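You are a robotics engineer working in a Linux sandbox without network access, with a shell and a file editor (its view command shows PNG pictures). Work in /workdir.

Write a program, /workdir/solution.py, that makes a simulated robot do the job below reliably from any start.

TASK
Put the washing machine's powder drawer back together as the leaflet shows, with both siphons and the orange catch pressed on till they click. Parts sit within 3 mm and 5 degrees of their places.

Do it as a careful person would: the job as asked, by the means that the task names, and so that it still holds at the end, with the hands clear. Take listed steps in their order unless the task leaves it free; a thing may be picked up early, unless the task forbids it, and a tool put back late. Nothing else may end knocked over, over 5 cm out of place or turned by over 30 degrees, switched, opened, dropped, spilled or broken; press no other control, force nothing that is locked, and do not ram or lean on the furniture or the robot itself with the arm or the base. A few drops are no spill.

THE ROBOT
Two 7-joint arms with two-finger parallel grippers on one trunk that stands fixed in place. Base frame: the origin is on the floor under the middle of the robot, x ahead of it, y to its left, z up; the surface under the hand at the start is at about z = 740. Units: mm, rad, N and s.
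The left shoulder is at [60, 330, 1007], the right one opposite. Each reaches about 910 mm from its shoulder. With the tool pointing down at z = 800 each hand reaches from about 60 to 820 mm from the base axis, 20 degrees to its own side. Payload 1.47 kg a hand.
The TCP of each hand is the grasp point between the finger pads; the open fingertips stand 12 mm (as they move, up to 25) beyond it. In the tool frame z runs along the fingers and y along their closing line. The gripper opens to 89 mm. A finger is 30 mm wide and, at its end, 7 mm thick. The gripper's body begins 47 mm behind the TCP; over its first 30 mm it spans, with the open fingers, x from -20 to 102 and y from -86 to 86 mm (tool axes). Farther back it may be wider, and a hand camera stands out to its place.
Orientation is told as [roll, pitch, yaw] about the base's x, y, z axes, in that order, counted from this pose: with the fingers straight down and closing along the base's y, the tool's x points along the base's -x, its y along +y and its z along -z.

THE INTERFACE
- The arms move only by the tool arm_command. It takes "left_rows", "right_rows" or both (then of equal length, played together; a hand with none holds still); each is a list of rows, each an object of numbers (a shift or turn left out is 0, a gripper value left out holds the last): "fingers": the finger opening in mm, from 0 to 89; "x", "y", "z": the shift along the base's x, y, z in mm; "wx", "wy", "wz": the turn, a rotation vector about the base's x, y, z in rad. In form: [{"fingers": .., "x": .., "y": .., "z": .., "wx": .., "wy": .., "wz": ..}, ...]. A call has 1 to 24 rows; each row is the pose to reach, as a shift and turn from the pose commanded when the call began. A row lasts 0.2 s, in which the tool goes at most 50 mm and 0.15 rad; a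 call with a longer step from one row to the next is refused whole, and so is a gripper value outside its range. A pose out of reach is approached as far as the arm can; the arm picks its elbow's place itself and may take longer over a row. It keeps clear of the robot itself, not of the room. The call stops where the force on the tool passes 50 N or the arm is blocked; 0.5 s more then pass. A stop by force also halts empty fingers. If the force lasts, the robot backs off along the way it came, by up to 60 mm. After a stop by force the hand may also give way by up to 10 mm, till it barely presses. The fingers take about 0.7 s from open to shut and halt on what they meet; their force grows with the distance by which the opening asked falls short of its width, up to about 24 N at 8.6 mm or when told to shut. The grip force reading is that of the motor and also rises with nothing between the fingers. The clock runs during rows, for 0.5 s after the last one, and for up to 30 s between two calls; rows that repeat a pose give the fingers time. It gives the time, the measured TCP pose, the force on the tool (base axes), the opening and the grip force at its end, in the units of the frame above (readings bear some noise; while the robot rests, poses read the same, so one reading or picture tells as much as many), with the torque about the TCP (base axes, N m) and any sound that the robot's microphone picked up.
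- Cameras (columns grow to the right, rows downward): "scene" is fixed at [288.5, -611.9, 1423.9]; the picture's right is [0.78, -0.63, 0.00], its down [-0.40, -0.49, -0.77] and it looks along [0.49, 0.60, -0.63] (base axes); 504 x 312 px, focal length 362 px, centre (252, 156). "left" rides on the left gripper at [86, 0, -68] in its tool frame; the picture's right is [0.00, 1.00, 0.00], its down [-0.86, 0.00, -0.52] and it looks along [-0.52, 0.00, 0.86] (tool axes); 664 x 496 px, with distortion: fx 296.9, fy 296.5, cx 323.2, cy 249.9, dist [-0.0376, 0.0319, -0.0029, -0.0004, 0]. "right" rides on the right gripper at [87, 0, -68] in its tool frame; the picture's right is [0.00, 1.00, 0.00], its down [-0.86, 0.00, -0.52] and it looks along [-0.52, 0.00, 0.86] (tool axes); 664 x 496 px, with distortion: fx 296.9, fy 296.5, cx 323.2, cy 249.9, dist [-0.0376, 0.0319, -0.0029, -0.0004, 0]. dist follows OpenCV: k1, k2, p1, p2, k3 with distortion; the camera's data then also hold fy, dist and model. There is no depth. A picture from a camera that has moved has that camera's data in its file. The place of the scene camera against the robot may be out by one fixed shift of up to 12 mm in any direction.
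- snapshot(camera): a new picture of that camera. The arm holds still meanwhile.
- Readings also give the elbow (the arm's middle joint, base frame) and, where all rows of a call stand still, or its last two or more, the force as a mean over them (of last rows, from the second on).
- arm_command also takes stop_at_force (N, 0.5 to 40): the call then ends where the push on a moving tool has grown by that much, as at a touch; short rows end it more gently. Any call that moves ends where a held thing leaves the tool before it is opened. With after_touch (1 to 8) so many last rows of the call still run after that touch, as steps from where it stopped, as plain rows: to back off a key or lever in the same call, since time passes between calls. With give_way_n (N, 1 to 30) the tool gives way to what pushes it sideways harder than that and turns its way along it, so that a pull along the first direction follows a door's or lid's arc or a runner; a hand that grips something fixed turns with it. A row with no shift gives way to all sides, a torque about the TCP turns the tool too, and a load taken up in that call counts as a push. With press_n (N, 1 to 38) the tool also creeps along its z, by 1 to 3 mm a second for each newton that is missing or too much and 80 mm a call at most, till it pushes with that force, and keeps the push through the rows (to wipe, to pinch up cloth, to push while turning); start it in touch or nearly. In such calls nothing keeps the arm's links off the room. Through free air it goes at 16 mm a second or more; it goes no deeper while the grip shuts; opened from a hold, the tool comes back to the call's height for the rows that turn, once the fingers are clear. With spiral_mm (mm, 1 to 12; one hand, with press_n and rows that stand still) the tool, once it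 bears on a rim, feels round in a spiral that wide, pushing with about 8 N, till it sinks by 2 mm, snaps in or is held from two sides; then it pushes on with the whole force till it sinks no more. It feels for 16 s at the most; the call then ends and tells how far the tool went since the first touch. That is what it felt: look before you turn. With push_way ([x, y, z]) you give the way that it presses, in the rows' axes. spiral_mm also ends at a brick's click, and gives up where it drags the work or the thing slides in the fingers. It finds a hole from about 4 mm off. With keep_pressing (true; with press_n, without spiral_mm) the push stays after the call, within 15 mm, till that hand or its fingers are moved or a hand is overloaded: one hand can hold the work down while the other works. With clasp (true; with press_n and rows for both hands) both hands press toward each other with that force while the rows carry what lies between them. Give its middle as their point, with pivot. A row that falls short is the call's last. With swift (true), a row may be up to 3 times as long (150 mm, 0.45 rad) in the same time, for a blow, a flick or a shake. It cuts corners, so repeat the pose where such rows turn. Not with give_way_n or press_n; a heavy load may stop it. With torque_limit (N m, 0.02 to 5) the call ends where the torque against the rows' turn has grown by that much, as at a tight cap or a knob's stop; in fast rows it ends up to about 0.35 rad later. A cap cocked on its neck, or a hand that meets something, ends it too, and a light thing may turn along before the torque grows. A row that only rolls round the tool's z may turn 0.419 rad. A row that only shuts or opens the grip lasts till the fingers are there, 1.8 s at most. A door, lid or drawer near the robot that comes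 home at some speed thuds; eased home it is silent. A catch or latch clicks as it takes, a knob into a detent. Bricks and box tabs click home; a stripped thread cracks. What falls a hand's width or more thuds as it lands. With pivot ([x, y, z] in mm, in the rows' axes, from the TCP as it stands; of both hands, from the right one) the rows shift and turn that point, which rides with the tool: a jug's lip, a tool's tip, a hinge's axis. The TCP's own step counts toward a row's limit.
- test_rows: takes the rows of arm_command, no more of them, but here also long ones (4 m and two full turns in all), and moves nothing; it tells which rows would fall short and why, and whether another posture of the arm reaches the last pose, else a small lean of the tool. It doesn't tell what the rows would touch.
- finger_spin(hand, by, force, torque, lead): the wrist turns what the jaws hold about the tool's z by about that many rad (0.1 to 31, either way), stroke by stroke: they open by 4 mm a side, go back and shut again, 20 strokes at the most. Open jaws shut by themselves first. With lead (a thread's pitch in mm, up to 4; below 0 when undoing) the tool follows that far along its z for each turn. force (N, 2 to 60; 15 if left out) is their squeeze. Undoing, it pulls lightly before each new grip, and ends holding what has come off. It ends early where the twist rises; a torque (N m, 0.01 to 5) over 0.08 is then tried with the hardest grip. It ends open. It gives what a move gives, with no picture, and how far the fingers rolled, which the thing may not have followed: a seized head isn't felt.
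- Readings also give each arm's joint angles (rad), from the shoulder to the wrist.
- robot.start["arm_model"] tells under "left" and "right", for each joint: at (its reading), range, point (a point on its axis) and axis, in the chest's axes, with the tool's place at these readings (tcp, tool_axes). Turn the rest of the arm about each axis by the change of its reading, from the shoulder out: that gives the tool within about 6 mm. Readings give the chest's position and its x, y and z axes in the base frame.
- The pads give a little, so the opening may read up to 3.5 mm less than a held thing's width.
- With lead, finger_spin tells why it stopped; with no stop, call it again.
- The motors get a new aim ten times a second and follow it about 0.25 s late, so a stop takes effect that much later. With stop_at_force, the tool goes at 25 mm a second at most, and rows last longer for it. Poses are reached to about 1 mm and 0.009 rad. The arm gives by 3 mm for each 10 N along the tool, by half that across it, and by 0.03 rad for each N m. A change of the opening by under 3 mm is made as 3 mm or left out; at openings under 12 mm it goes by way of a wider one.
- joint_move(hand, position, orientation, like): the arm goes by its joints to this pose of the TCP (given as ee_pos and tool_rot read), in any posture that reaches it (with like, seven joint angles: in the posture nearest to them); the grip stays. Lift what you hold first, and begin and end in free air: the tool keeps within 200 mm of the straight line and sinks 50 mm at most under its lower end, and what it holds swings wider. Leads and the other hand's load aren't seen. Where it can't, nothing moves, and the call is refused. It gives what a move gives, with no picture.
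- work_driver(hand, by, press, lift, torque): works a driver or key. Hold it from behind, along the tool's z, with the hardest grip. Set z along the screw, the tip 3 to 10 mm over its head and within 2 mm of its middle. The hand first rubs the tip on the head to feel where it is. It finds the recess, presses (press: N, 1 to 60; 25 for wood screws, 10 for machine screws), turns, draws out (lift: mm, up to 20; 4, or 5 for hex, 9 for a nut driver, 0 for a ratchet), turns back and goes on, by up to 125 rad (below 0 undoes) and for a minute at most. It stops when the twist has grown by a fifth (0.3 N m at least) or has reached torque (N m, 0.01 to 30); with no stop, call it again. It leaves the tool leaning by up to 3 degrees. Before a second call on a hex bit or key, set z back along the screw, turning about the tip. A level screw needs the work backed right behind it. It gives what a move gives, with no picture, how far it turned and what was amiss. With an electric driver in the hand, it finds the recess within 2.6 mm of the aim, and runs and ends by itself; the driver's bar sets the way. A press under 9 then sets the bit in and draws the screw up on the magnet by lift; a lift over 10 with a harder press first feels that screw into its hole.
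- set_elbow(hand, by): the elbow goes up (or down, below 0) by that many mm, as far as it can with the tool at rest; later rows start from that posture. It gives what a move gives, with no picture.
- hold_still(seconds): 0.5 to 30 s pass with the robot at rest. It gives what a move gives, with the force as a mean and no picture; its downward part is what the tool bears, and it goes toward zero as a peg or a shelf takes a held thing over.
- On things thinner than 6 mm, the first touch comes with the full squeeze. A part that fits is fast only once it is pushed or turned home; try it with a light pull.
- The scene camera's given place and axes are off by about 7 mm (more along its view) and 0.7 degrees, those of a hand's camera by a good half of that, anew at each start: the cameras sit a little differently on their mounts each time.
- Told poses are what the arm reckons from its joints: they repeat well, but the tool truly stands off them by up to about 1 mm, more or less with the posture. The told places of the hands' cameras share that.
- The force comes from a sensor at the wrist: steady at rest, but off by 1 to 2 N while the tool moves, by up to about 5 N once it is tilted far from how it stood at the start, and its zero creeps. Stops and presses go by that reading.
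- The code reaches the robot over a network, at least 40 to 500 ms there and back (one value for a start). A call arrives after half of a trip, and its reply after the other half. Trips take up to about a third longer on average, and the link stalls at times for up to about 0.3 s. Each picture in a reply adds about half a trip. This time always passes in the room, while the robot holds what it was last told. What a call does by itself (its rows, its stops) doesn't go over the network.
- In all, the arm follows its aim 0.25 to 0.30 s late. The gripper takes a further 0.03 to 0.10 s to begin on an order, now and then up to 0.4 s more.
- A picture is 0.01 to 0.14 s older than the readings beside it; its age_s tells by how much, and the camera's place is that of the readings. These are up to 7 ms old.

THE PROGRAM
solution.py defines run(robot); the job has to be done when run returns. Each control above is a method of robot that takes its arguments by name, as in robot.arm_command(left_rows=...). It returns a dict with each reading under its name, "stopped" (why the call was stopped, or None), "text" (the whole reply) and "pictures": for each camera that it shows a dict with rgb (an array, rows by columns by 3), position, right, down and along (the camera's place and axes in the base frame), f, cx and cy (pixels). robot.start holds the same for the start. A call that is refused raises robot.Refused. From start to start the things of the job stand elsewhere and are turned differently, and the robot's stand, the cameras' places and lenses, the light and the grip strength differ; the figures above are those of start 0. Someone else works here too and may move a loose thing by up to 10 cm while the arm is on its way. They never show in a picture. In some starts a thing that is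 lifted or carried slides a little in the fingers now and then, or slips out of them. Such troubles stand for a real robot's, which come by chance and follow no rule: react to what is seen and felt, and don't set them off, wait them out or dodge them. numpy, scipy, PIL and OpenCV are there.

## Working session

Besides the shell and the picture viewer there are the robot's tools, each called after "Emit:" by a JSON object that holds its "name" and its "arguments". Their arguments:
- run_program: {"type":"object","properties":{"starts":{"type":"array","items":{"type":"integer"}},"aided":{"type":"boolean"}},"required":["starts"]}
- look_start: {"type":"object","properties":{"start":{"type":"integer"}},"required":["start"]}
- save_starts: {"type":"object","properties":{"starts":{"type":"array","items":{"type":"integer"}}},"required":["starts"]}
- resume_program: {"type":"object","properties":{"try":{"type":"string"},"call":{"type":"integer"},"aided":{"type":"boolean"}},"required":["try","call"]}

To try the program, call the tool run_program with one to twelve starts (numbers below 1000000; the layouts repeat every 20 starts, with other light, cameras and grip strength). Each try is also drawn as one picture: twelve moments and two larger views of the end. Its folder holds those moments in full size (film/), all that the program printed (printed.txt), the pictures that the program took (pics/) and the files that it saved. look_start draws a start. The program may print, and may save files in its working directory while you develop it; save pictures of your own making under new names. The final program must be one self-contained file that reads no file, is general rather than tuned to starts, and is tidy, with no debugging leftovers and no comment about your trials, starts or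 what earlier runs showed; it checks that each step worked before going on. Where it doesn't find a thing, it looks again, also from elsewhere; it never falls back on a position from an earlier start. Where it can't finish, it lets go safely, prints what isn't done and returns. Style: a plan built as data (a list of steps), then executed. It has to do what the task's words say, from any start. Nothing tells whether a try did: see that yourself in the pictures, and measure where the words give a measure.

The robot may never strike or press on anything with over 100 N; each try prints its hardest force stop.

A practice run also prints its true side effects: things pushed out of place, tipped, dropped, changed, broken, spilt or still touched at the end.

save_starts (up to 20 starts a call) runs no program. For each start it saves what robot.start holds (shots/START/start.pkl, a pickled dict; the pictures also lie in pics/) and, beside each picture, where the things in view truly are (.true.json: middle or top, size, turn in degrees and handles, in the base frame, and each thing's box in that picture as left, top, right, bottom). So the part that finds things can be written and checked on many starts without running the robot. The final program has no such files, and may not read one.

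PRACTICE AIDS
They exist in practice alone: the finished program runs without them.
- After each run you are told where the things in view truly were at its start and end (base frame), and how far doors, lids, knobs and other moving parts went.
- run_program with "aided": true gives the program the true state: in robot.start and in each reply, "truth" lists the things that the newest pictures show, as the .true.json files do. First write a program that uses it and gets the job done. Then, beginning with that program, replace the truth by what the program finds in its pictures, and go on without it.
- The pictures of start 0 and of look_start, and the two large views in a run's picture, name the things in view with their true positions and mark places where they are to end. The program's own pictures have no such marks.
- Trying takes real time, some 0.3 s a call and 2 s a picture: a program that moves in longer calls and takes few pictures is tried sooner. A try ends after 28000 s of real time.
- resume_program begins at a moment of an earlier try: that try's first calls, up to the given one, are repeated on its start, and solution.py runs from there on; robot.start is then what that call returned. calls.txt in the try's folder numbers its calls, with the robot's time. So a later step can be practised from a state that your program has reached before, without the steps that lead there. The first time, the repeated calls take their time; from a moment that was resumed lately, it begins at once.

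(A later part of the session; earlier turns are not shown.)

View /tmp/o.png

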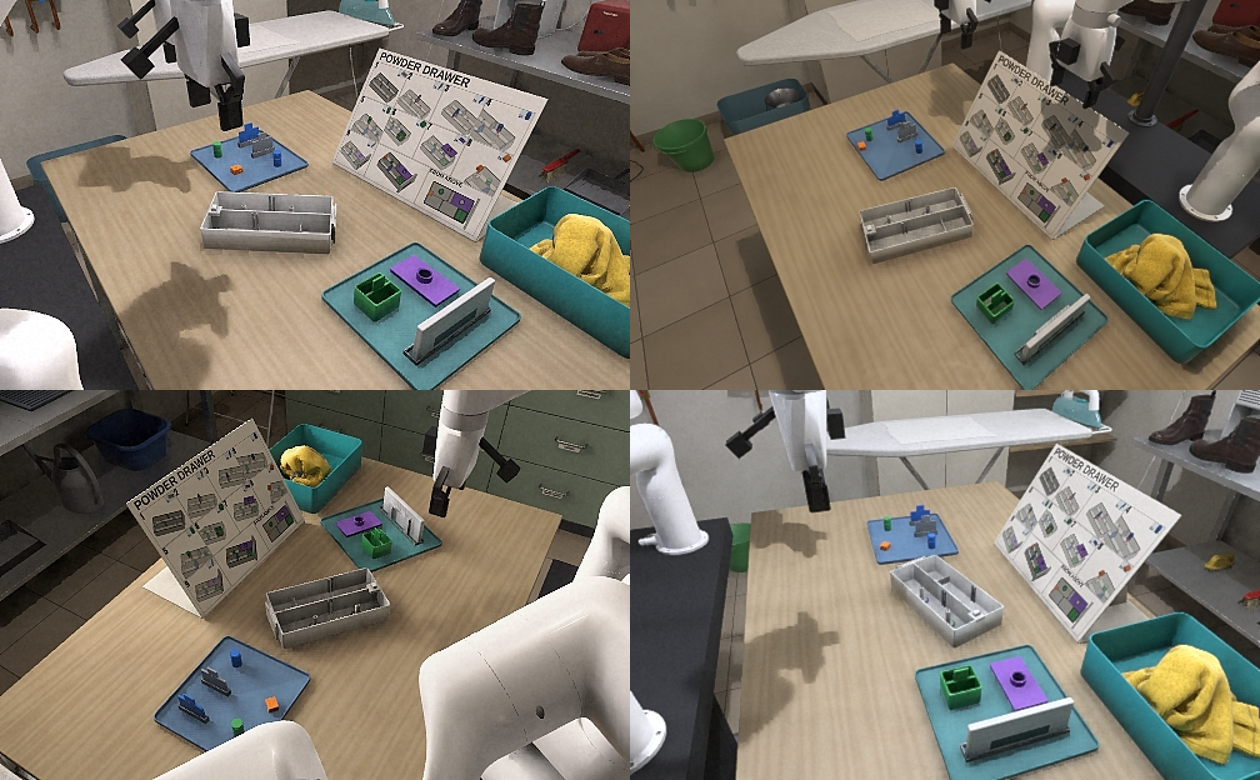

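```bash
cd /workdir && ls -la . src dev runs && cat src/10_geometry.py
```

```text
.:
total 80
drwxr-xr-x  9 agent agent  4096 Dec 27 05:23 .
drwxr-xr-x 22 root  root   4096 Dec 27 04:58 ..
-rwxr-xr-x  1 agent agent   113 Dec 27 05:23 build.sh
drwxr-xr-x  2 agent agent  4096 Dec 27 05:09 d5
drwxr-xr-x  2 agent agent  4096 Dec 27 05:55 dev
drwxr-xr-x  2 agent agent  4096 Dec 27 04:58 pics
drwxr-xr-x 24 agent agent  4096 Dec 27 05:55 runs
drwxr-xr-x 22 agent agent  4096 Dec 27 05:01 shots
-rw-r--r--  1 agent agent 39493 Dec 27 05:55 solution.py
drwxr-xr-x  2 agent agent  4096 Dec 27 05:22 src
drwxr-xr-x  3 agent agent  4096 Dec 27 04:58 start0

dev:
total 108
drwxr-xr-x 2 agent agent  4096 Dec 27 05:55 .
drwxr-xr-x 9 agent agent  4096 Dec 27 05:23 ..
-rw-r--r-- 1 agent agent  3470 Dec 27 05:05 base.py
-rw-r--r-- 1 agent agent   641 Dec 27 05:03 e1.py
-rw-r--r-- 1 agent agent  2078 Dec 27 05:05 e2.py
-rw-r--r-- 1 agent agent  1311 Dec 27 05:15 e3.py
-rw-r--r-- 1 agent agent   590 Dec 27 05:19 e4.py
-rw-r--r-- 1 agent agent 12759 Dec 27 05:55 exp2.py
-rw-r--r-- 1 agent agent  5081 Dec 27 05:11 fitgeo.py
-rw-r--r-- 1 agent agent  1240 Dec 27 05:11 g1.py
-rw-r--r-- 1 agent agent  1897 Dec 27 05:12 g2.py
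-rw-r--r-- 1 agent agent  2850 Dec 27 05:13 g3.py
-rw-r--r-- 1 agent agent 11705 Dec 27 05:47 insp.py
-rw-r--r-- 1 agent agent 11414 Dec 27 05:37 job1.py
-rw-r--r-- 1 agent agent  2369 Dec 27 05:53 lib.py
-rw-r--r-- 1 agent agent  2871 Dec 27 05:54 pfit.py
-rw-r--r-- 1 agent agent   508 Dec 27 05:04 view.py
-rw-r--r-- 1 agent agent  4955 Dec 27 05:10 vis.py

runs:
total 96
drwxr-xr-x 24 agent agent 4096 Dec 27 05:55 .
drwxr-xr-x  9 agent agent 4096 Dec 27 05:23 ..
drwxr-xr-x  3 agent agent 4096 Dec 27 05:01 002_start8
drwxr-xr-x  4 agent agent 4096 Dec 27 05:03 003_start4
drwxr-xr-x  4 agent agent 4096 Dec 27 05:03 004_start4
drwxr-xr-x  4 agent agent 4096 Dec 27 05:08 005_start4
drwxr-xr-x  4 agent agent 4096 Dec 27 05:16 006_start4
drwxr-xr-x  4 agent agent 4096 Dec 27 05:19 007_start1
drwxr-xr-x  4 agent agent 4096 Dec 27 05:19 007_start8
drwxr-xr-x  4 agent agent 4096 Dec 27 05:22 008_start4
drwxr-xr-x  4 agent agent 4096 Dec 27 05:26 009_start4
drwxr-xr-x  4 agent agent 4096 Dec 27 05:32 010_start2
drwxr-xr-x  4 agent agent 4096 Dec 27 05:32 010_start3
drwxr-xr-x  4 agent agent 4096 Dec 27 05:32 010_start4
drwxr-xr-x  4 agent agent 4096 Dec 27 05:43 011_start20
drwxr-xr-x  4 agent agent 4096 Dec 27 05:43 011_start21
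drwxr-xr-x  4 agent agent 4096 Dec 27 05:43 011_start25
drwxr-xr-x  4 agent agent 4096 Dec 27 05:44 011_start26
drwxr-xr-x  4 agent agent 4096 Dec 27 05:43 011_start27
drwxr-xr-x  4 agent agent 4096 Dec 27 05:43 011_start28
drwxr-xr-x  4 agent agent 4096 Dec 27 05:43 011_start29
drwxr-xr-x  4 agent agent 4096 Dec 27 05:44 011_start30
drwxr-xr-x  4 agent agent 4096 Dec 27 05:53 012_start25
drwxr-xr-x  4 agent agent 4096 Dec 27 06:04 013_start27

src:
total 52
drwxr-xr-x 2 agent agent  4096 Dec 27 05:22 .
drwxr-xr-x 9 agent agent  4096 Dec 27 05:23 ..
-rw-r--r-- 1 agent agent 10974 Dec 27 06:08 10_geometry.py
-rw-r--r-- 1 agent agent 18145 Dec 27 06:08 20_vision.py
-rw-r--r-- 1 agent agent  6245 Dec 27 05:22 30_hand.py
-rw-r--r-- 1 agent agent  2088 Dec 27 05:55 40_parts.py
from dataclasses import dataclass
from functools import cache, cached_property

import cv2
import numpy as np
from scipy.spatial.transform import Rotation

# ---------------------------------------------------------------- rigid poses (4 x 4, mm)

TABLE_Z = 740.0
inv = np.linalg.inv
norm = np.linalg.norm


def pose(at=(0, 0, 0), turn=(0, 0, 0)):
    T = np.eye(4)
    T[:3, :3] = Rotation.from_rotvec(turn).as_matrix()
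    T[:3, 3] = at
    return T


def shift(x=0.0, y=0.0, z=0.0):
    return pose((x, y, z))


def spin(angle, axis=2):
    return pose(turn=np.eye(3)[axis] * angle)


def apply(T, points):
    return np.asarray(points) @ T[:3, :3].T + T[:3, 3]


def turn_of(T):
    return Rotation.from_matrix(T[:3, :3]).as_rotvec()


def yaw_of(T):
    return np.arctan2(T[1, 0] - T[0, 1], T[0, 0] + T[1, 1])


def lean_of(T):
    return np.arccos(np.clip(T[2, 2], -1, 1))


def wrap(angle):
    return (angle + np.pi) % (2 * np.pi) - np.pi


DOWN = spin(np.pi, 1)  # the tool pointing straight down

# ---------------------------------------------------------------- shapes


class Shape:
    """A rigid thing as boxes, which hide and collide, and points along its edges, which are seen."""

    def __init__(self, step):
        self.step, self.rows, self.boxes = step, [], []

    def count(self, length):
        n = int(length / self.step + 0.63)
        return (np.arange(n) + 0.5) / max(n, 1)

    def edge(self, points, face_a, face_b, smooth=False):
        faces = [np.broadcast_to(f, points.shape) for f in (face_a, face_b)]
        self.rows.append(np.hstack([points, *faces, np.tile((smooth, self.step), (len(points), 1))]))

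    def loop(self, x0, x1, y0, y1, z, r=0.0, up=1, out=1):
        """A level rectangle with corners of radius r."""
        hubs = np.array([[x1 - r, y1 - r, z], [x0 + r, y1 - r, z], [x0 + r, y0 + r, z], [x1 - r, y0 + r, z]])
        for k in range(4):
            arc = heading((k + self.count(r * np.pi / 2)) * np.pi / 2)
            self.edge(hubs[k] + r * arc, (0, 0, up), arc * out)
            side, run = heading((k + 1) * np.pi / 2), hubs[(k + 1) % 4] - hubs[k]
            self.edge(hubs[k] + r * side + self.count(norm(run))[:, None] * run, (0, 0, up), side * out)
        return hubs

    def ring(self, x, y, r, z):
        self.loop(x - r, x + r, y - r, y + r, z, r)
        return self

    def hole(self, x, y, r, z, up):
        """The mouth of a hole about the z axis."""
        self.loop(-x, x, -y, y, z + up * 0.35, r, up)
        return self

    def block(self, x0, x1, y0, y1, z0, z1, r=0.0, wall=0.0, foot=True):
        """An upright prism; with a wall thickness, an open tub."""
        hubs = self.loop(x0, x1, y0, y1, z1, r)
        if foot:
            self.loop(x0, x1, y0, y1, z0, r, up=-1)
        facets = 8 if r else 1
        drop = self.count(z1 - z0)[:, None] * (0, 0, z0 - z1)
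        for k in range(4 * facets):
            a, mid, b = heading((k + np.array([0, 0.5, 1])) * np.pi / 2 / facets)
            self.edge(hubs[k // facets] + r * mid + drop, a, b, r > 0)
        if wall:
            self.loop(x0 + wall, x1 - wall, y0 + wall, y1 - wall, z1, max(r - wall, 0), out=-1)
            xa, xb, ya, yb = x0 + 0.3 * r, x1 - 0.3 * r, y0 + 0.3 * r, y1 - 0.3 * r
            self.boxes += [(x0, x0 + wall, ya, yb, z0, z1), (x1 - wall, x1, ya, yb, z0, z1),
                           (xa, xb, y0, y0 + wall, z0, z1), (xa, xb, y1 - wall, y1, z0, z1),
                           (xa, xb, ya, yb, z0, z0 + wall)]
        else:
            insets = ((0.03, 0.76), (0.3, 0.3), (0.76, 0.03)) if r else ((0, 0),)
            self.boxes += [(x0 + a * r, x1 - a * r, y0 + b * r, y1 - b * r, z0, z1) for a, b in insets]
        return self

    def rod(self, x, y, r, z0, z1, foot=True):
        return self.block(x - r, x + r, y - r, y + r, z0, z1, r, foot=foot)

    def finish(self):
        """Drops the edges that lie inside the thing or flush between two of its blocks."""
        self.lo, self.hi = np.array(self.boxes, float).reshape(-1, 3, 2).transpose(2, 0, 1)
        rows = np.vstack(self.rows)
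        P, a, b, smooth = rows[:, :3], rows[:, 3:6], rows[:, 6:9], rows[:, 9] > 0
        past_a, past_b, past_both = (self.distance(P + 0.3 * d) <= 0 for d in (a - b, b - a, a + b))
        real = np.where(past_both, past_a != past_b, past_a == past_b)
        outward = np.where((past_both & past_a)[:, None], b - a, np.where((past_both & past_b)[:, None], a - b, a + b))
        along = np.cross(a, b)
        self.points, self.face_a, self.face_b, self.smooth = P[real], a[real], b[real], smooth[real]
        self.spacing = rows[real, 10]
        self.lifted = (P + 0.25 * outward)[real]
        self.along = (along / norm(along, axis=1, keepdims=True))[real]
        self.middle = (self.lo.min(0) + self.hi.max(0)) / 2
        self.radius = norm(self.hi.max(0) - self.middle)
        self.corners = np.concatenate([np.where(c, self.lo, self.hi) for c in np.ndindex(2, 2, 2)])
        return self

    @cached_property
    def filling(self):
        """Points spread through the inside."""
        rng, size = np.random.default_rng(0), self.hi - self.lo
        box = rng.choice(len(size), 24, p=size.prod(1) / size.prod(1).sum())
        return self.lo[box] + size[box] * rng.uniform(0.1, 0.9, (24, 3))

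    @cached_property
    def outlines(self):
        """For each of DIRECTIONS, edge points spread evenly over the outline seen from there."""
        table = []
        for direction in DIRECTIONS:
            index = self.visible(self.middle + 400 * direction)
            run = np.cumsum(self.spacing[index] * norm(np.cross(self.along[index], direction), axis=1))
            table.append(index[np.searchsorted(run, (np.arange(40) + 0.5) / 40 * run[-1])])
        return np.array(table)

    def plus(self, other, at):
        """This shape with another one fixed to it."""
        both = Shape(self.step)
        both.rows = self.rows + [rows + np.pad(at, (0, 8)) for rows in other.rows]
        both.boxes = self.boxes + [np.add(box, np.repeat(at, 2)) for box in other.boxes]
        return both.finish()

    def distance(self, points):
        return box_distance(self.lo, self.hi, points)

    def visible(self, eye):
        """Indices of the edge points that show from the eye."""
        ray = eye - self.points
        a, b = (ray * self.face_a).sum(1) > 0, (ray * self.face_b).sum(1) > 0
        index = np.flatnonzero(np.where(self.smooth, a != b, a | b))
        return index[~boxes_hide(self.lo, self.hi, eye, self.lifted[index])]


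def heading(angle):
    return np.stack([np.cos(angle), np.sin(angle), np.zeros_like(angle)], -1)


DIRECTIONS = np.array([np.sqrt(1 - z * z) * heading(2.39996 * k) + (0, 0, z)
                       for k, z in enumerate(np.linspace(-0.99, 0.99, 120))])


def box_distance(lo, hi, points):
    """Distance of each point from the nearest box, below 0 inside one."""
    gap = np.maximum(lo - points[:, None], points[:, None] - hi)
    return (norm(np.maximum(gap, 0), axis=2) + np.minimum(gap.max(2), 0)).min(1)


def boxes_hide(lo, hi, eye, points):
    ray = (points - eye)[:, None]
    ray = np.where(np.abs(ray) < 1e-9, 1e-9, ray)
    a, b = (lo - eye) / ray, (hi - eye) / ray
    enter, leave = np.minimum(a, b).max(2), np.maximum(a, b).min(2)
    return ((enter < leave) & (enter < 1) & (leave > 0)).any(1)


LANE_Y = 31.75


def drawer_shape():
    s = Shape(4).block(-124.8, 124.8, -64.75, 64.75, 0, 49.7, r=5, wall=2.5, foot=False)
    s.block(-99, 122.3, -1.4, 1.4, 2.5, 49.8, foot=False)
    s.boxes.append((63, 66, -62, -1.4, 0, 25))
    s.step = 2.5
    s.block(-124.9, -99, -11.9, 11.9, 44.8, 49.8, foot=False)
    s.loop(-115.85, -108.15, -5.85, 5.85, 58.1)
    s.boxes.append((-116, -108, -6, 6, 49.8, 58))
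    s.block(124.8, 129.1, -29.8, 29.8, 8, 49.8, foot=False).block(129.2, 133.3, -40, 40, 8, 47.3)
    for x, side in ((-5, 1), (-30, -1)):
        for lane_edge in ((1.4, 6.1), (57.5, 62.25)):
            for x0, x1 in ((2.5, 5.8), (-5.8, -2.5)):
                s.block(x + x0, x + x1, *sorted(np.multiply(lane_edge, side)), 2.5, 42.3, foot=False)
    for x in (-60, 40):
        s.step = 3
        s.ring(x, LANE_Y, 15, 4).rod(x, LANE_Y, 11.5, 2.5, 8, foot=False)
        s.step = 1.5
        s.rod(x, LANE_Y, 4.05, 8, 40.1, foot=False).ring(x, LANE_Y, 2.9, 40.1)
    return s.finish()


def plate_shape(notch=0.0):
    s = Shape(1.5).block(-2.05, 2.05, -29.5, 29.5, 0.4 + notch, 43.8).block(-1.9, 1.9, -11.3, 11.3, 43.8, 61.4, foot=False)
    if notch:
        s.block(-2.05, 2.05, -29.5, -12, 0.4, 0.4 + notch).block(-2.05, 2.05, 12, 29.5, 0.4, 0.4 + notch)
    return s.finish()


def siphon_shape():
    return Shape(1.5).rod(0, 0, 10.5, 0.3, 37.5).ring(0, 0, 10.6, 34).hole(5.2, 5.2, 5.2, 0.25, -1).finish()


def insert_shape():
    s = Shape(2).block(-27.45, 27.45, -29.2, 29.2, 0.9, 39.7, r=4.3, wall=2.45)
    return s.block(-2, 2, -26.75, 26.75, 3.35, 39.7, foot=False).block(-2, 2, -12.4, 12.4, 39.7, 63.1, foot=False).finish()


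def lid_shape():
    s = Shape(2).block(-54.9, 54.9, -31.5, 31.5, 8, 10.8).rod(0, 0, 14.5, 10.8, 24).hole(11, 11, 11, 24, 1)
    return s.block(-53.3, 53.3, -28.85, 28.85, 0, 8).finish()


def catch_shape():
    return Shape(1.2).block(-10.05, 10.05, -12, 12, 0, 13.5).hole(5.5, 7.5, 0, 0, -1).finish()


def front_shape():
    s = Shape(2.5).block(-1.7, 10, -84.7, 84.7, 1.8, 70.8, r=1.5).block(-10.35, -1.7, -46, 46, 49, 54.6)
    return s.block(-10.35, -1.7, -46, -30.9, 2.7, 49).block(-10.35, -1.7, 30.9, 46, 2.7, 49).finish()


def tray_shape(half_depth):
    return Shape(5).block(-120, 120, -half_depth, half_depth, 0, 11.5, r=10, wall=4)


def blue_tray_shape():
    s = tray_shape(110)
    s.step = 2.5
    for x in (-70, 0):
        s.block(x - 5.5, x + 5.5, 11.75, 78.25, 4, 18, wall=3)
    return s.finish()


def teal_tray_shape():
    s = tray_shape(120)
    return s.block(51, 54.3, -90, 90, 4, 10).block(75.7, 79, -90, 90, 4, 10).finish()


def leaflet_shape():
    return Shape(8).block(-210, 210, 0, 3, 0, 297).finish()


def tub_shape():
    return Shape(6).block(-150, 150, -100, 100, 0, 90, r=20, wall=5).finish()


def tip_depth(opening):
    """How far the fingertips stand beyond the TCP."""
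    return np.interp(opening, (0, 12, 22, 35, 50, 70, 89), (24.5, 25.2, 25.2, 24.4, 22.5, 18.6, 12.3))


def hand_boxes(opening):
    """The gripper, its camera and the wrist in the tool frame."""
    tip, y = tip_depth(opening), opening / 2
    finger = [(15, y, y + 7.5, tip - 18, tip), (15, y, y + 12.5, tip - 40, tip - 18),
              (19, y - 1, y + 23, tip - 56, tip - 37), (19, min(y, 10), y + 42, -60, tip - 54)]
    boxes = [(-x, x, *sorted((side * y0, side * y1)), z0, z1) for x, y0, y1, z0, z1 in finger for side in (-1, 1)]
    boxes += [(-38, 38, -86, 86, -110, -47), (-50, 50, -60, 60, -290, -110)]
    return np.array(boxes, float).reshape(-1, 3, 2).transpose(2, 0, 1)


CAMERA_BOX = np.array([[[30.0, -24, -130]], [[112, 24, -47]]])
```

```bash
cd /workdir && cat src/20_vision.py
```

```text
# ---------------------------------------------------------------- pictures

# Each colour is a stretch in the plane of log(red / green) and log(blue / green).
COLOURS = {
    "wood": ((0.09, -0.15), (0.2, -0.3)), "grey": ((0.0, -0.03), (-0.07, 0.1)),
    "pale blue": ((-0.2, 0.19), (-0.26, 0.23)), "teal": ((-0.27, 0.03), (-1.0, 0.05)),
    "blue": ((-0.1, 0.29), (-1.2, 0.85)), "green": ((-0.25, -0.17), (-1.6, -1.1)),
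    "purple": ((0.07, 0.22), (0.5, 0.95)), "orange": ((0.35, -0.45), (0.75, -1.3)),
    "yellow": ((0.12, -0.55), (0.3, -1.6)),
}


class View:
    """One picture, rid of its lens's distortion, with what may hide things in it."""

    def __init__(self, picture, hand=None):
        self.hand, self.screens, self.told = hand, [], np.eye(4)
        self.told[:3] = np.transpose([picture[key] for key in ("right", "down", "along", "position")])
        self.told = pose(self.told[:3, 3], turn_of(self.told))
        self.focal, self.centre = picture["f"], np.array([picture["cx"], picture["cy"]])
        self.size = np.array(picture["rgb"].shape[1::-1])
        lens, pinhole = (np.array([[self.focal, 0, self.centre[0]], [0, fy, self.centre[1]], [0, 0, 1.0]])
                         for fy in (picture.get("fy", self.focal), self.focal))
        maps = cv2.initUndistortRectifyMap(lens, np.array(picture.get("dist", np.zeros(5)), float), None, pinhole,
                                           tuple(self.size), cv2.CV_32FC1)
        self.image = cv2.GaussianBlur(sample(picture["rgb"].astype(np.float32), np.dstack(maps)), (0, 0), 0.6).clip(0, 255)

    @property
    def camera(self):
        return self.told @ self.hand.mount_error if self.hand else self.told

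    def pixels(self, C):
        """Projects points given in the camera's frame."""
        return C[..., :2] / np.maximum(C[..., 2:], 1.0) * self.focal + self.centre

    def inside(self, uv):
        return ((uv > 6) & (uv < self.size - 7)).all(-1)

    def cells(self, uv):
        """Row and column of the nearest pixel."""
        return tuple((uv[..., k] + 0.5).clip(0, self.size[k] - 1).astype(int) for k in (1, 0))

    def shows(self, points, screens=()):
        """Which points of the base frame lie in the picture with nothing before them."""
        camera = self.camera
        shown = self.inside(self.pixels(apply(inv(camera), points)))
        for T, shape in (*self.screens, *screens):
            back = inv(T)
            shown[shown] = ~boxes_hide(shape.lo, shape.hi, apply(back, camera[:3, 3]), apply(back, points[shown]))
        return shown

    @cached_property
    def labels(self):
        """The nearest of COLOURS for each pixel, with the light's tint taken from the wooden top."""
        logs = np.log(self.image + 4)
        chroma = logs[..., ::2] - logs[..., 1:2]
        wood = (np.abs(chroma - (0.14, -0.22)) < 0.11).all(2) & (self.image[..., 1] > 90)
        chroma -= (np.median(chroma[wood], 0) if wood.mean() > 0.03 else np.array([0.14, -0.22])) - (0.105, -0.17)
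        distances = []
        for a, b in np.array(list(COLOURS.values()), np.float32):
            t = ((chroma - a) @ (b - a) / ((b - a) @ (b - a))).clip(0, 1)
            distances.append(norm(chroma - a - t[..., None] * (b - a), axis=2))
        return np.argmin(distances, 0)

    def mask(self, colour):
        return self.labels == list(COLOURS).index(colour)

    @cached_property
    def contours(self):
        """The edge pixels, and which of eight directions each one faces."""
        soft = cv2.GaussianBlur(255 * (self.image / 255) ** 0.7, (0, 0), 0.6)
        dx, dy = cv2.Sobel(soft, -1, 1, 0), cv2.Sobel(soft, -1, 0, 1)
        angle = np.arctan2(2 * (dx * dy).sum(2), (dx * dx - dy * dy).sum(2)) / 2
        return cv2.Canny(soft.astype(np.uint8), 14, 28, L2gradient=True) > 0, angle * 8 / np.pi % 8

    def slopes(self, uv, normal, span):
        """How sharply the colour changes at every half pixel along each normal, span pixels to either side."""
        line = uv[:, None] + np.arange(-span - 1, span + 1.1, 0.5)[:, None] * normal[:, None]
        aside = normal[:, None, ::-1] * (1.2, -1.2)
        colours = sum(sample(self.image, line + k * aside) for k in (-1, 0, 1)) / 3
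        return norm(colours[:, 2:] - colours[:, :-2], axis=2)

    def edge_terms(self, C, along):
        """For edge points in the camera's frame: pixel, normal, pixels per mm across it, foreshortening."""
        xy = C[..., :2] / C[..., 2:]
        tangent = along[..., :2] - xy * along[..., 2:]
        length = norm(tangent, axis=-1, keepdims=True) + 1e-9
        normal = tangent[..., ::-1] / length * np.array([1, -1], C.dtype)
        gain = np.concatenate([normal, -(normal * xy).sum(-1, keepdims=True)], -1) * self.focal / C[..., 2:]
        return self.pixels(C), normal, gain, length[..., 0]

    def outline(self, shape, T, screens=()):
        """Pixel, normal, pixels per mm and place in the camera's frame of the shape's edge points that show."""
        M = inv(self.camera) @ T
        index = shape.visible(inv(M)[:3, 3])
        index = index[self.shows(apply(T, shape.lifted[index]), screens)]
        C = apply(M, shape.points[index])
        *terms, length = self.edge_terms(C, shape.along[index] @ M[:3, :3].T)
        return [term[length > 0.25] for term in (*terms, C)]


def sample(image, uv):
    uv = uv.astype(np.float32)
    return cv2.remap(image, uv[..., 0], uv[..., 1], cv2.INTER_CUBIC, borderMode=cv2.BORDER_REPLICATE)


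# ---------------------------------------------------------------- fitting a shape near a known pose


def twist_rows(gain, points):
    return np.concatenate([gain, np.cross(points, gain)], -1)


class Edges:
    """The pictures' edges about a shape's outline, and how a small move along and about frame shifts it."""

    def __init__(self, shape, T, views, frame, span, screens):
        slopes, by_shape, by_camera = [np.zeros((0, 4 * span + 3))], [np.zeros((0, 6))], [np.zeros((0, 6))]
        for view in views:
            uv, normal, gain, C = view.outline(shape, T, screens)
            if len(uv):
                K = inv(frame) @ view.camera
                slopes.append(view.slopes(uv, normal, span))
                by_shape.append(twist_rows(gain @ K[:3, :3].T, apply(K, C)))
                by_camera.append(-twist_rows(gain, C))
        slope, self.by_shape, self.by_camera = np.vstack(slopes), np.vstack(by_shape), np.vstack(by_camera)
        before, at, after = slope[:, :-2], slope[:, 1:-1], slope[:, 2:]
        self.span, self.count, self.sharpness = span, len(slope), at * ((at > before) & (at >= after))
        between = (self.sharpness > 0) * 0.25 * (before - after) / np.minimum(before - 2 * at + after, -1e-6)
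        self.offsets = np.arange(-span, span + 0.1, 0.5) + between
        self.weights = np.clip((self.sharpness - 2) / 7, 0, 1)

    def search(self, slack):
        """The move within slack that lays most of the outline on edges, by a swarm that draws together."""
        rng = np.random.default_rng(0)
        rows = rng.permutation(self.count)[:400]
        J, marks = (self.by_shape[rows] * slack).astype(np.float32), np.sqrt(self.weights[rows]).astype(np.float32)
        swarm, stiff = rng.normal(size=(6000, 6)) * rng.uniform(0.2, 1.3, (6000, 1)), J.T @ J / len(J)
        wide = np.pad(marks, ((0, 0), (13, 13)))
        for blur in (2.5, 2, 1.5, 1.2, 1, 0.8, 0.7):
            bell = np.exp(-0.5 * (np.arange(-12, 13) / 2 / blur) ** 2)
            merit = np.max([b * wide[:, k:k + marks.shape[1] + 2] for k, b in enumerate(bell)], 0)
            cells = np.clip(2 * (swarm.astype(np.float32) @ J.T + self.span) + 1.5, 0, merit.shape[1] - 1).astype(int)
            score = merit[np.arange(len(J)), cells].mean(1) - 0.006 * (swarm ** 2).sum(1)
            best = swarm[np.argsort(-score)[:60]]
            stir = rng.multivariate_normal(np.zeros(6), inv(stiff * 2 / blur ** 2 + 4 * np.eye(6)), 1500)
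            swarm = np.vstack([best, np.repeat(best, 25, axis=0) + stir])
        return best[0] * slack

    def solve(self, J, reach, slack, strain):
        """A least-squares step onto the nearest edges, against the springs of slack, and its score."""
        merit = np.minimum(self.sharpness, 25) * np.exp(-0.5 * (self.offsets / reach) ** 2)
        nearest = np.arange(self.count), merit.argmax(1)
        offset, weight = self.offsets[nearest], self.weights[nearest] * (merit[nearest] > 0.3)
        step = robust_step(J, offset, weight, reach, slack, strain)
        return step, float(np.mean(np.sqrt(weight) * np.exp(-0.5 * ((offset - J @ step) / 0.6) ** 2)))


def robust_step(J, offset, weight, reach, slack, strain):
    springs, step = np.diag(np.asarray(slack, float) ** -2), np.zeros(J.shape[1])
    for _ in range(3):
        w = weight / (1 + ((offset - J @ step) / (0.45 * reach)) ** 2)
        step = np.linalg.solve(J.T @ (J * w[:, None]) + springs, J.T @ (w * offset) - springs @ strain)
    return step


def moved(T, frame, step):
    return frame @ pose(step[:3], step[3:]) @ inv(frame) @ T


@dataclass
class Sighting:
    T: np.ndarray
    score: float = 0.0  # the share of the outline that lies on edges
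    count: int = 0      # how many points of the outline show


def fit(shape, T, views, slack, screens=(), frame=None, search=True):
    """Moves a shape onto the pictures' edges, as far along and about the axes of frame as slack allows."""
    frame, strain = shift(*apply(T, shape.middle)) if frame is None else frame, np.zeros(6)
    for reach in (None, 1.5, 1.2, 1, 0.8)[0 if search else 1:]:
        edges = Edges(shape, T, views, frame, 6 if reach else 45, screens)
        if edges.count < 20:
            return Sighting(T)
        step, score = edges.solve(edges.by_shape, reach, slack, strain) if reach else (edges.search(slack), 0.0)
        T, strain = moved(T, frame, step), strain + step
    return Sighting(T, score, edges.count)


def calibrate(hand, shape, T, views, screens):
    """Finds how the hand's camera truly sits on its mount, from several views of one standing shape."""
    slack, strain = (4, 4, 4, 0.01, 0.01, 0.01, 20, 20, 0.5, 0.001, 0.001, 0.2), np.zeros(12)
    marks = (shape.middle + np.vstack([np.eye(3), -np.eye(3)]) * (100, 60, 25)).repeat(3, axis=0)
    gain = np.tile(np.diag([10.0, 10, 5]), (6, 1))
    seen = [(view, fit(shape, T, [view], (6, 6, 6, 0.01, 0.01, 0.03), screens)) for view in views]
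    seen = [(view, apply(inv(view.camera) @ found.T, marks)) for view, found in seen if found.score > 0.45]
    if len(seen) < 3:
        return Sighting(T)
    for reach in (None, None, None, 1.5, 1.2, 1, 0.8):
        if reach:
            edges = Edges(shape, T, views, T, 6, screens)
            step, score = edges.solve(np.hstack([edges.by_camera, edges.by_shape]), reach, slack, strain)
        else:
            placed = [inv(view.camera) @ T for view, _ in seen]
            J = np.block([[-twist_rows(gain, apply(M, marks)), twist_rows(gain @ M[:3, :3], marks)] for M in placed])
            offset = np.concatenate([(gain * (C - apply(M, marks))).sum(1) for (_, C), M in zip(seen, placed)])
            step = robust_step(J, offset, np.ones(len(J)), 25, slack, strain)
        T, strain = moved(T, T, step[6:]), strain + step
        hand.mount_error = hand.mount_error @ pose(step[:3], step[3:6])
    return Sighting(T, score, edges.count)


# ---------------------------------------------------------------- finding a thing anywhere in a region


class Clues:
    """What one picture offers for a thing of one colour, leaving out the edges of the things known."""

    def __init__(self, view, colour, known):
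        self.view, self.back, self.mask = view, inv(view.camera), view.mask(colour)
        edges, facing = view.contours
        taken = np.zeros(edges.shape, np.uint8)
        for T, shape in known:
            uv, normal, gain, _ = view.outline(shape, T)
            run = normal[:, ::-1] * (1, -1) * norm(gain[:, :2], axis=1, keepdims=True) * shape.step * 0.6
            cv2.polylines(taken, np.stack([uv - run, uv + run], 1).round().astype(np.int32), False, 1, 2)
        solid = cv2.morphologyEx(self.mask.astype(np.uint8), cv2.MORPH_OPEN, np.ones((2, 2)))
        edges = edges & (cv2.dilate(solid, np.ones((5, 5))) > 0) & (taken == 0)
        self.far = np.stack([cv2.distanceTransform(
            (~(edges & (np.abs((facing - k + 4) % 8 - 4) < 1.1))).astype(np.uint8), cv2.DIST_L2, 5).clip(0, 99)
            for k in range(8)])

    def nearness(self, points, tolerance):
        """How near to an edge each point of the base frame appears, and whether it is in the picture."""
        C = apply(self.back, points)
        uv = self.view.pixels(C)
        far = self.far.min(0)[self.view.cells(uv)] * C[:, 2] / self.view.focal
        return np.exp(-0.5 * (far / tolerance) ** 2), self.view.inside(uv)

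    def match(self, shape, poses, tolerance, pull):
        """For many poses at once: outline on edges, outline in view, filling in colour, filling in view, pull."""
        view, M = self.view, (self.back @ poses).astype(np.float32)
        turn, at = M[:, :3, :3].transpose(0, 2, 1), M[:, None, :3, 3]
        index = shape.outlines[((-(turn @ M[:, :3, 3:])[..., 0] - shape.middle) @ DIRECTIONS.T).argmax(1)]
        C = shape.points.astype(np.float32)[index] @ turn + at
        uv, normal, gain, _ = view.edge_terms(C, shape.along.astype(np.float32)[index] @ turn)
        facing = np.round(np.arctan2(normal[..., 1], normal[..., 0]) * 8 / np.pi).astype(int) % 8
        far, shown = self.far[(facing, *view.cells(uv))], view.inside(uv)
        weight = shown / (1 + (far * C[..., 2] / view.focal / tolerance) ** 2)
        filling = view.pixels(shape.filling.astype(np.float32) @ turn + at)
        within = view.inside(filling)
        sums = [weight.sum(1), shown.sum(1), (self.mask[view.cells(filling)] & within).sum(1), within.sum(1)]
        if pull:
            behind, ahead = (self.far[(facing, *view.cells(uv + k * normal))] for k in (-1.5, 1.5))
            middle = shape.middle @ turn + at[:, 0]
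            J = twist_rows(gain @ self.back[:3, :3], (C - middle[:, None]) @ self.back[:3, :3])
            weighted = (J * weight[..., None] ** 2).transpose(0, 2, 1)
            sums += [weighted @ J, weighted @ (far * np.clip((behind - ahead) / 2, -1, 1))[..., None]]
        return sums


def judge(clues, shape, poses, tolerance, slack=None):
    """Scores many poses; with slack, also pulls each one a step toward the edges."""
    chunks = np.array_split(poses, len(poses) // 3000 + 1)
    sums = [[sum(terms) for terms in zip(*(c.match(shape, chunk, tolerance, slack is not None) for c in clues))]
            for chunk in chunks]
    on_edges, outline, coloured, filling, *pull = (np.concatenate(terms) for terms in zip(*sums))
    score = on_edges / (outline + 20) * (0.3 + 0.7 * coloured / (filling + 1))
    if pull:
        step = np.linalg.solve(pull[0] + np.diag(np.asarray(slack, float) ** -2), pull[1])[..., 0]
        middle, poses = poses[:, :3, :3] @ shape.middle + poses[:, :3, 3], poses.copy()
        poses[:, :3, :3] = Rotation.from_rotvec(step[:, 3:]).as_matrix() @ poses[:, :3, :3]
        poses[:, :3, 3] = middle + step[:, :3] - poses[:, :3, :3] @ shape.middle
    return score, poses


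def guesses(thing, clues, region, rests, count):
    """Random poses that put some edge of the thing where all pictures have one: on its rests, or else any."""
    rng, shape = np.random.default_rng(0), thing.shape
    spots, weight = rng.uniform(*region, (300000, 3)), 1.0
    for clue in clues:
        near, shown = clue.nearness(spots, 2 + shape.radius / 20)
        weight = weight * np.where(shown, near + 0.01, 0.1)
    spots = spots[rng.choice(len(spots), count, p=weight / weight.sum())]
    poses = np.tile(np.eye(4), (count, 1, 1))
    if rests:
        poses[:, :3, :3] = Rotation.from_rotvec(rng.uniform(0, 2 * np.pi, (count, 1)) * (0, 0, 1)).as_matrix()
        poses = poses @ np.array(rests)[rng.integers(len(rests), size=count)]
    else:
        poses[:, :3, :3] = Rotation.from_quat(rng.normal(size=(count, 4))).as_matrix()
    touch = (poses[:, :3, :3] @ shape.points[rng.integers(len(shape.points), size=count), :, None])[..., 0]
    free = slice(2 if rests else 3)
    poses[:, free, 3] = (spots - touch)[:, free]
    return poses


def find(thing, views, region, known, rests, slack):
    """The likeliest pose of a thing within a region, among the known things, from a swarm of guesses."""
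    shape, clues = thing.shape, [Clues(view, thing.colour, known) for view in views]
    poses, reach = guesses(thing, clues, region, rests, 30000 if rests else 90000), 2 + shape.radius / 8
    rounds = [(1.0, 2500), (1.0, 2500), (0.7, 1500), (0.7, 1000), (0.5, 600), (0.5, 400), (0.3, 400), (0.3, 300), (0.2, 200)]
    for number, (share, keep) in enumerate(rounds):
        score, poses = judge(clues, shape, poses, max(reach * share, 1.2), np.multiply(slack, 0.5) if number else None)
        poses = poses[np.argsort(-score)[:keep]]
    finalists = []
    for T in poses:
        if len(finalists) < 5 and all(thing.apart(T, other) > 3 + shape.radius / 10 for other in finalists):
            finalists.append(T)
    finalists += [T for T in (finalists[0] @ flip for flip in thing.mistaken_for) if not rests or any(
        np.allclose(T[2, :3], rest[2, :3], atol=0.3) for rest in rests)]
    near = np.minimum(slack, (2, 2, 2, 0.04, 0.04, 0.04))
    return max((weigh(thing, fit(shape, T, views, near, known), views, known) for T in finalists), key=evidence)


def weigh(thing, sighting, views, known):
    """Marks a sighting down where the colour is wrong or the thing would sink into another one."""
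    filling, hits = apply(sighting.T, thing.shape.filling), []
    for view in views:
        shown = filling[view.shows(filling, known)]
        hits += list(view.mask(thing.colour)[view.cells(view.pixels(apply(inv(view.camera), shown)))])
    sighting.score *= min(1.0, 0.2 + 1.1 * np.mean(hits)) if hits else 0.0
    return sighting


def evidence(sighting):
    return (sighting.score - 0.3) * np.sqrt(sighting.count) if sighting.score > 0.3 else sighting.score - 0.3
```

```bash
cd /workdir && cat src/30_hand.py src/40_parts.py
```

```text
# ---------------------------------------------------------------- the hands


class Trouble(Exception):
    """A step did not go as it should."""


class Hand:
    """One arm with its gripper and camera."""

    def __init__(self, robot, name):
        self.robot, self.name, self.side = robot, name, 1 if name == "left" else -1
        self.reading, self.mount_error = robot.start, np.eye(4)
        self.T = self.read_pose()
        self.mounts = [inv(self.T) @ View(robot.start["pictures"][name], self).told]
        model = robot.start["arm_model"][name]
        joints = np.array(model["point"]) + robot.start["chest position"]
        self.shoulder = joints[0]
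        self.upper_arm, self.forearm = norm(joints[3] - joints[0]), norm(joints[5] - joints[3])
        wrist = apply(inv(self.T), joints[5])
        self.wrist_back, self.wrist_aside = -wrist[2], norm(wrist[:2])
        self.yaw = self.unwrapped_yaw(self.T)

    def read(self, what):
        return self.reading[f"{self.name}_{what}"]

    def read_pose(self):
        return pose(self.read("ee_pos"), Rotation.from_euler("xyz", self.read("tool_rot")).as_rotvec()) @ DOWN

    @property
    def opening(self):
        return self.read("width")

    @property
    def mount(self):
        """The camera's told place in the tool frame, as a mean over all pictures."""
        turn = Rotation.from_matrix([m[:3, :3] for m in self.mounts]).mean().as_rotvec()
        return pose(np.mean([m[:3, 3] for m in self.mounts], 0), turn)

    def wrist(self, T):
        behind = T[:3, 3] - self.wrist_back * T[:3, 2]
        inward = self.shoulder - behind
        inward -= T[:3, 2] * (inward @ T[:3, 2])
        return behind + self.wrist_aside * inward / norm(inward)

    def spare_reach(self, T):
        return self.upper_arm + self.forearm - norm(self.wrist(T) - self.shoulder)

    def bearing(self, T):
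        x, y = (T[:3, 3] - 0.5 * self.wrist_back * T[:3, 2] - self.shoulder)[:2]
        return np.arctan2(y, x)

    def wrist_roll(self, T):
        """The last joint's angle at this pose with the elbow up: 0 mid-range, +-pi at its stops."""
        return wrap(yaw_of(T @ DOWN) - self.bearing(T) - np.pi)

    def unwrapped_yaw(self, T):
        return self.bearing(T) + self.wrist_roll(T) + np.pi

    def can_reach(self, T, spare=12.0):
        return self.spare_reach(T) > spare and abs(self.wrist_roll(T)) < 2.65

    def unfold(self, target):
        """Goes to the target by the joints, into the posture with the elbow up."""
        like = [-self.side * self.bearing(target), 0.2, 0, 1.5, 0, 1.2, self.side * self.wrist_roll(target)]
        self.reading = self.robot.joint_move(
            hand=self.name, position=target[:3, 3].tolist(), like=[float(q) for q in like],
            orientation=Rotation.from_matrix((target @ DOWN)[:3, :3]).as_euler("xyz").tolist())
        self.T = self.read_pose()
        self.yaw = self.unwrapped_yaw(self.T)

    def path(self, target, step, turn_step, yaw=None):
        """Poses along the straight way to the target, turning the way round that the wrist allows."""
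        yaw = self.unwrapped_yaw(target) if yaw is None else yaw
        lean_from, lean_to = turn_of(self.T @ DOWN @ spin(-self.yaw)), turn_of(target @ DOWN @ spin(-yaw))
        turn = np.hypot(yaw - self.yaw, norm(lean_to - lean_from))
        way = target[:3, 3] - self.T[:3, 3]
        n = int(max(norm(way) / step, turn / turn_step)) + 1
        stages = [(t, self.yaw + t * (yaw - self.yaw)) for t in np.arange(1, n + 1) / n]
        return [(pose(self.T[:3, 3] + t * way, lean_from + t * (lean_to - lean_from)) @ spin(y) @ DOWN, y)
                for t, y in stages]

    def command(self, rows, **options):
        self.reading = self.robot.arm_command(**{f"{self.name}_rows": rows}, **options)
        return self.reading

    def move(self, target, fingers=None, step=40.0, turn_step=0.13, rest=0, **options):
        """Goes straight to the target. Returns why it stopped short, or None."""
        near = abs(wrap(yaw_of(target @ DOWN) - self.yaw)) < 0.2
        path = self.path(target, step, turn_step, self.yaw + wrap(yaw_of(target @ DOWN) - self.yaw) if near else None)
        path += [path[-1]] * rest
        while path:
            leg, path = path[:21], path[21:]
            rows = [dict(zip(("x", "y", "z", "wx", "wy", "wz"),
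                             map(float, (*(T[:3, 3] - self.T[:3, 3]), *turn_of(T @ inv(self.T)))))) for T, _ in leg]
            if fingers is not None:
                rows[0]["fingers"] = float(fingers)
            reply = self.command(rows, **options)
            stop = reply["stopped"] or ("out of reach" if "out of reach" in reply["text"] else None)
            if stop or "press_n" in options:
                self.T = self.read_pose()
                self.yaw = min((y for _, y in leg), key=lambda y: abs(wrap(y - yaw_of(self.T @ DOWN))))
                self.yaw += wrap(yaw_of(self.T @ DOWN) - self.yaw)
                return stop
            self.T, self.yaw = leg[-1]
        return None

    def go(self, target, **options):
        stop = self.move(target, **options)
        if stop:
            raise Trouble(f"the {self.name} hand stopped: {stop}")

    def grip(self, opening):
        self.command([{"fingers": float(opening)}])

    def screen(self):
        lo, hi = hand_boxes(self.opening)
        return self.T, lo - 0.7, hi + 0.7

    def look(self):
        """Takes a picture; the camera's told place also gives the tool's pose more finely than its reading."""
        view = View(self.robot.snapshot(camera=self.name)["pictures"][self.name], self)
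        self.mounts.append(inv(self.read_pose()) @ view.told)
        self.T = view.told @ inv(self.mount)
        self.yaw += wrap(yaw_of(self.T @ DOWN) - self.yaw)
        view.tool = self.T
        view.screens.append(self.screen())
        return view

    def aimed(self, spot, distance, yaw, slant):
        """The tool's pose whose camera looks at a spot along yaw, slant rad off straight down."""
        mount = self.mount
        T = spin(yaw) @ spin(np.arcsin(-mount[0, 2]) - slant, 1) @ DOWN
        camera = T @ mount
        T[:3, 3] = np.asarray(spot) - distance * camera[:3, 2] - camera[:3, 3]
        return T


# ---------------------------------------------------------------- the parts and where they go

HALF_TURNS = (0.0, np.pi)
QUARTER_TURNS = tuple(np.arange(4) * np.pi / 2)
ANY_TURN = tuple(np.arange(24) * np.pi / 12)


@dataclass(eq=False)
class Thing:
    name: str
    shape: Shape
    colour: str
    T: np.ndarray = None  # its pose in the base frame, once found


@dataclass(eq=False)
class Part(Thing):
    """Lengths are in the part's frame, whose origin is the middle of its foot, or in the drawer's."""
    place: tuple = ()             # its origin in the drawer's frame when fitted
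    entry: float = 50.0           # the height of its origin when it first meets the drawer
    alike: tuple = HALF_TURNS     # turns about z that leave it looking the same
    grip_turns: tuple = HALF_TURNS
    grip_at: tuple = ()           # where the fingertips end
    grip_width: float = 4.0
    clicks: bool = False
    fitted: bool = False


def make_parts():
    plate, siphon = plate_shape(), siphon_shape()
    round_cap = dict(entry=40, alike=ANY_TURN, grip_turns=ANY_TURN, grip_at=(0, 0, 20), grip_width=21, clicks=True)
    return [
        Part("lane divider", plate, "grey", place=(-5, LANE_Y, 4), grip_at=(0, 0, 46.5)),
        Part("liquid gate", plate_shape(notch=7.2), "blue", place=(-30, -LANE_Y, 4), grip_at=(0, 0, 46.5)),
        Part("softener siphon", siphon, "blue", place=(40, LANE_Y, 8), **round_cap),
        Part("bleach siphon", siphon, "green", place=(-60, LANE_Y, 8), **round_cap),
        Part("dosing insert", insert_shape(), "green", place=(94, -LANE_Y, 4), grip_at=(0, 0, 48)),
        Part("softener lid", lid_shape(), "purple", place=(67, LANE_Y, 42), grip_turns=QUARTER_TURNS,
             grip_at=(0, 0, 13), grip_width=29),
        Part("release catch", catch_shape(), "orange", place=(-112, 0, 50), entry=58, grip_turns=QUARTER_TURNS,
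             grip_at=(0, 0, 4), grip_width=22, clicks=True),
        Part("drawer front", front_shape(), "grey", place=(135.9, 0, 1), entry=45, alike=(0.0,),
             grip_at=(4.15, 0, 55.5), grip_width=12),
    ]
```

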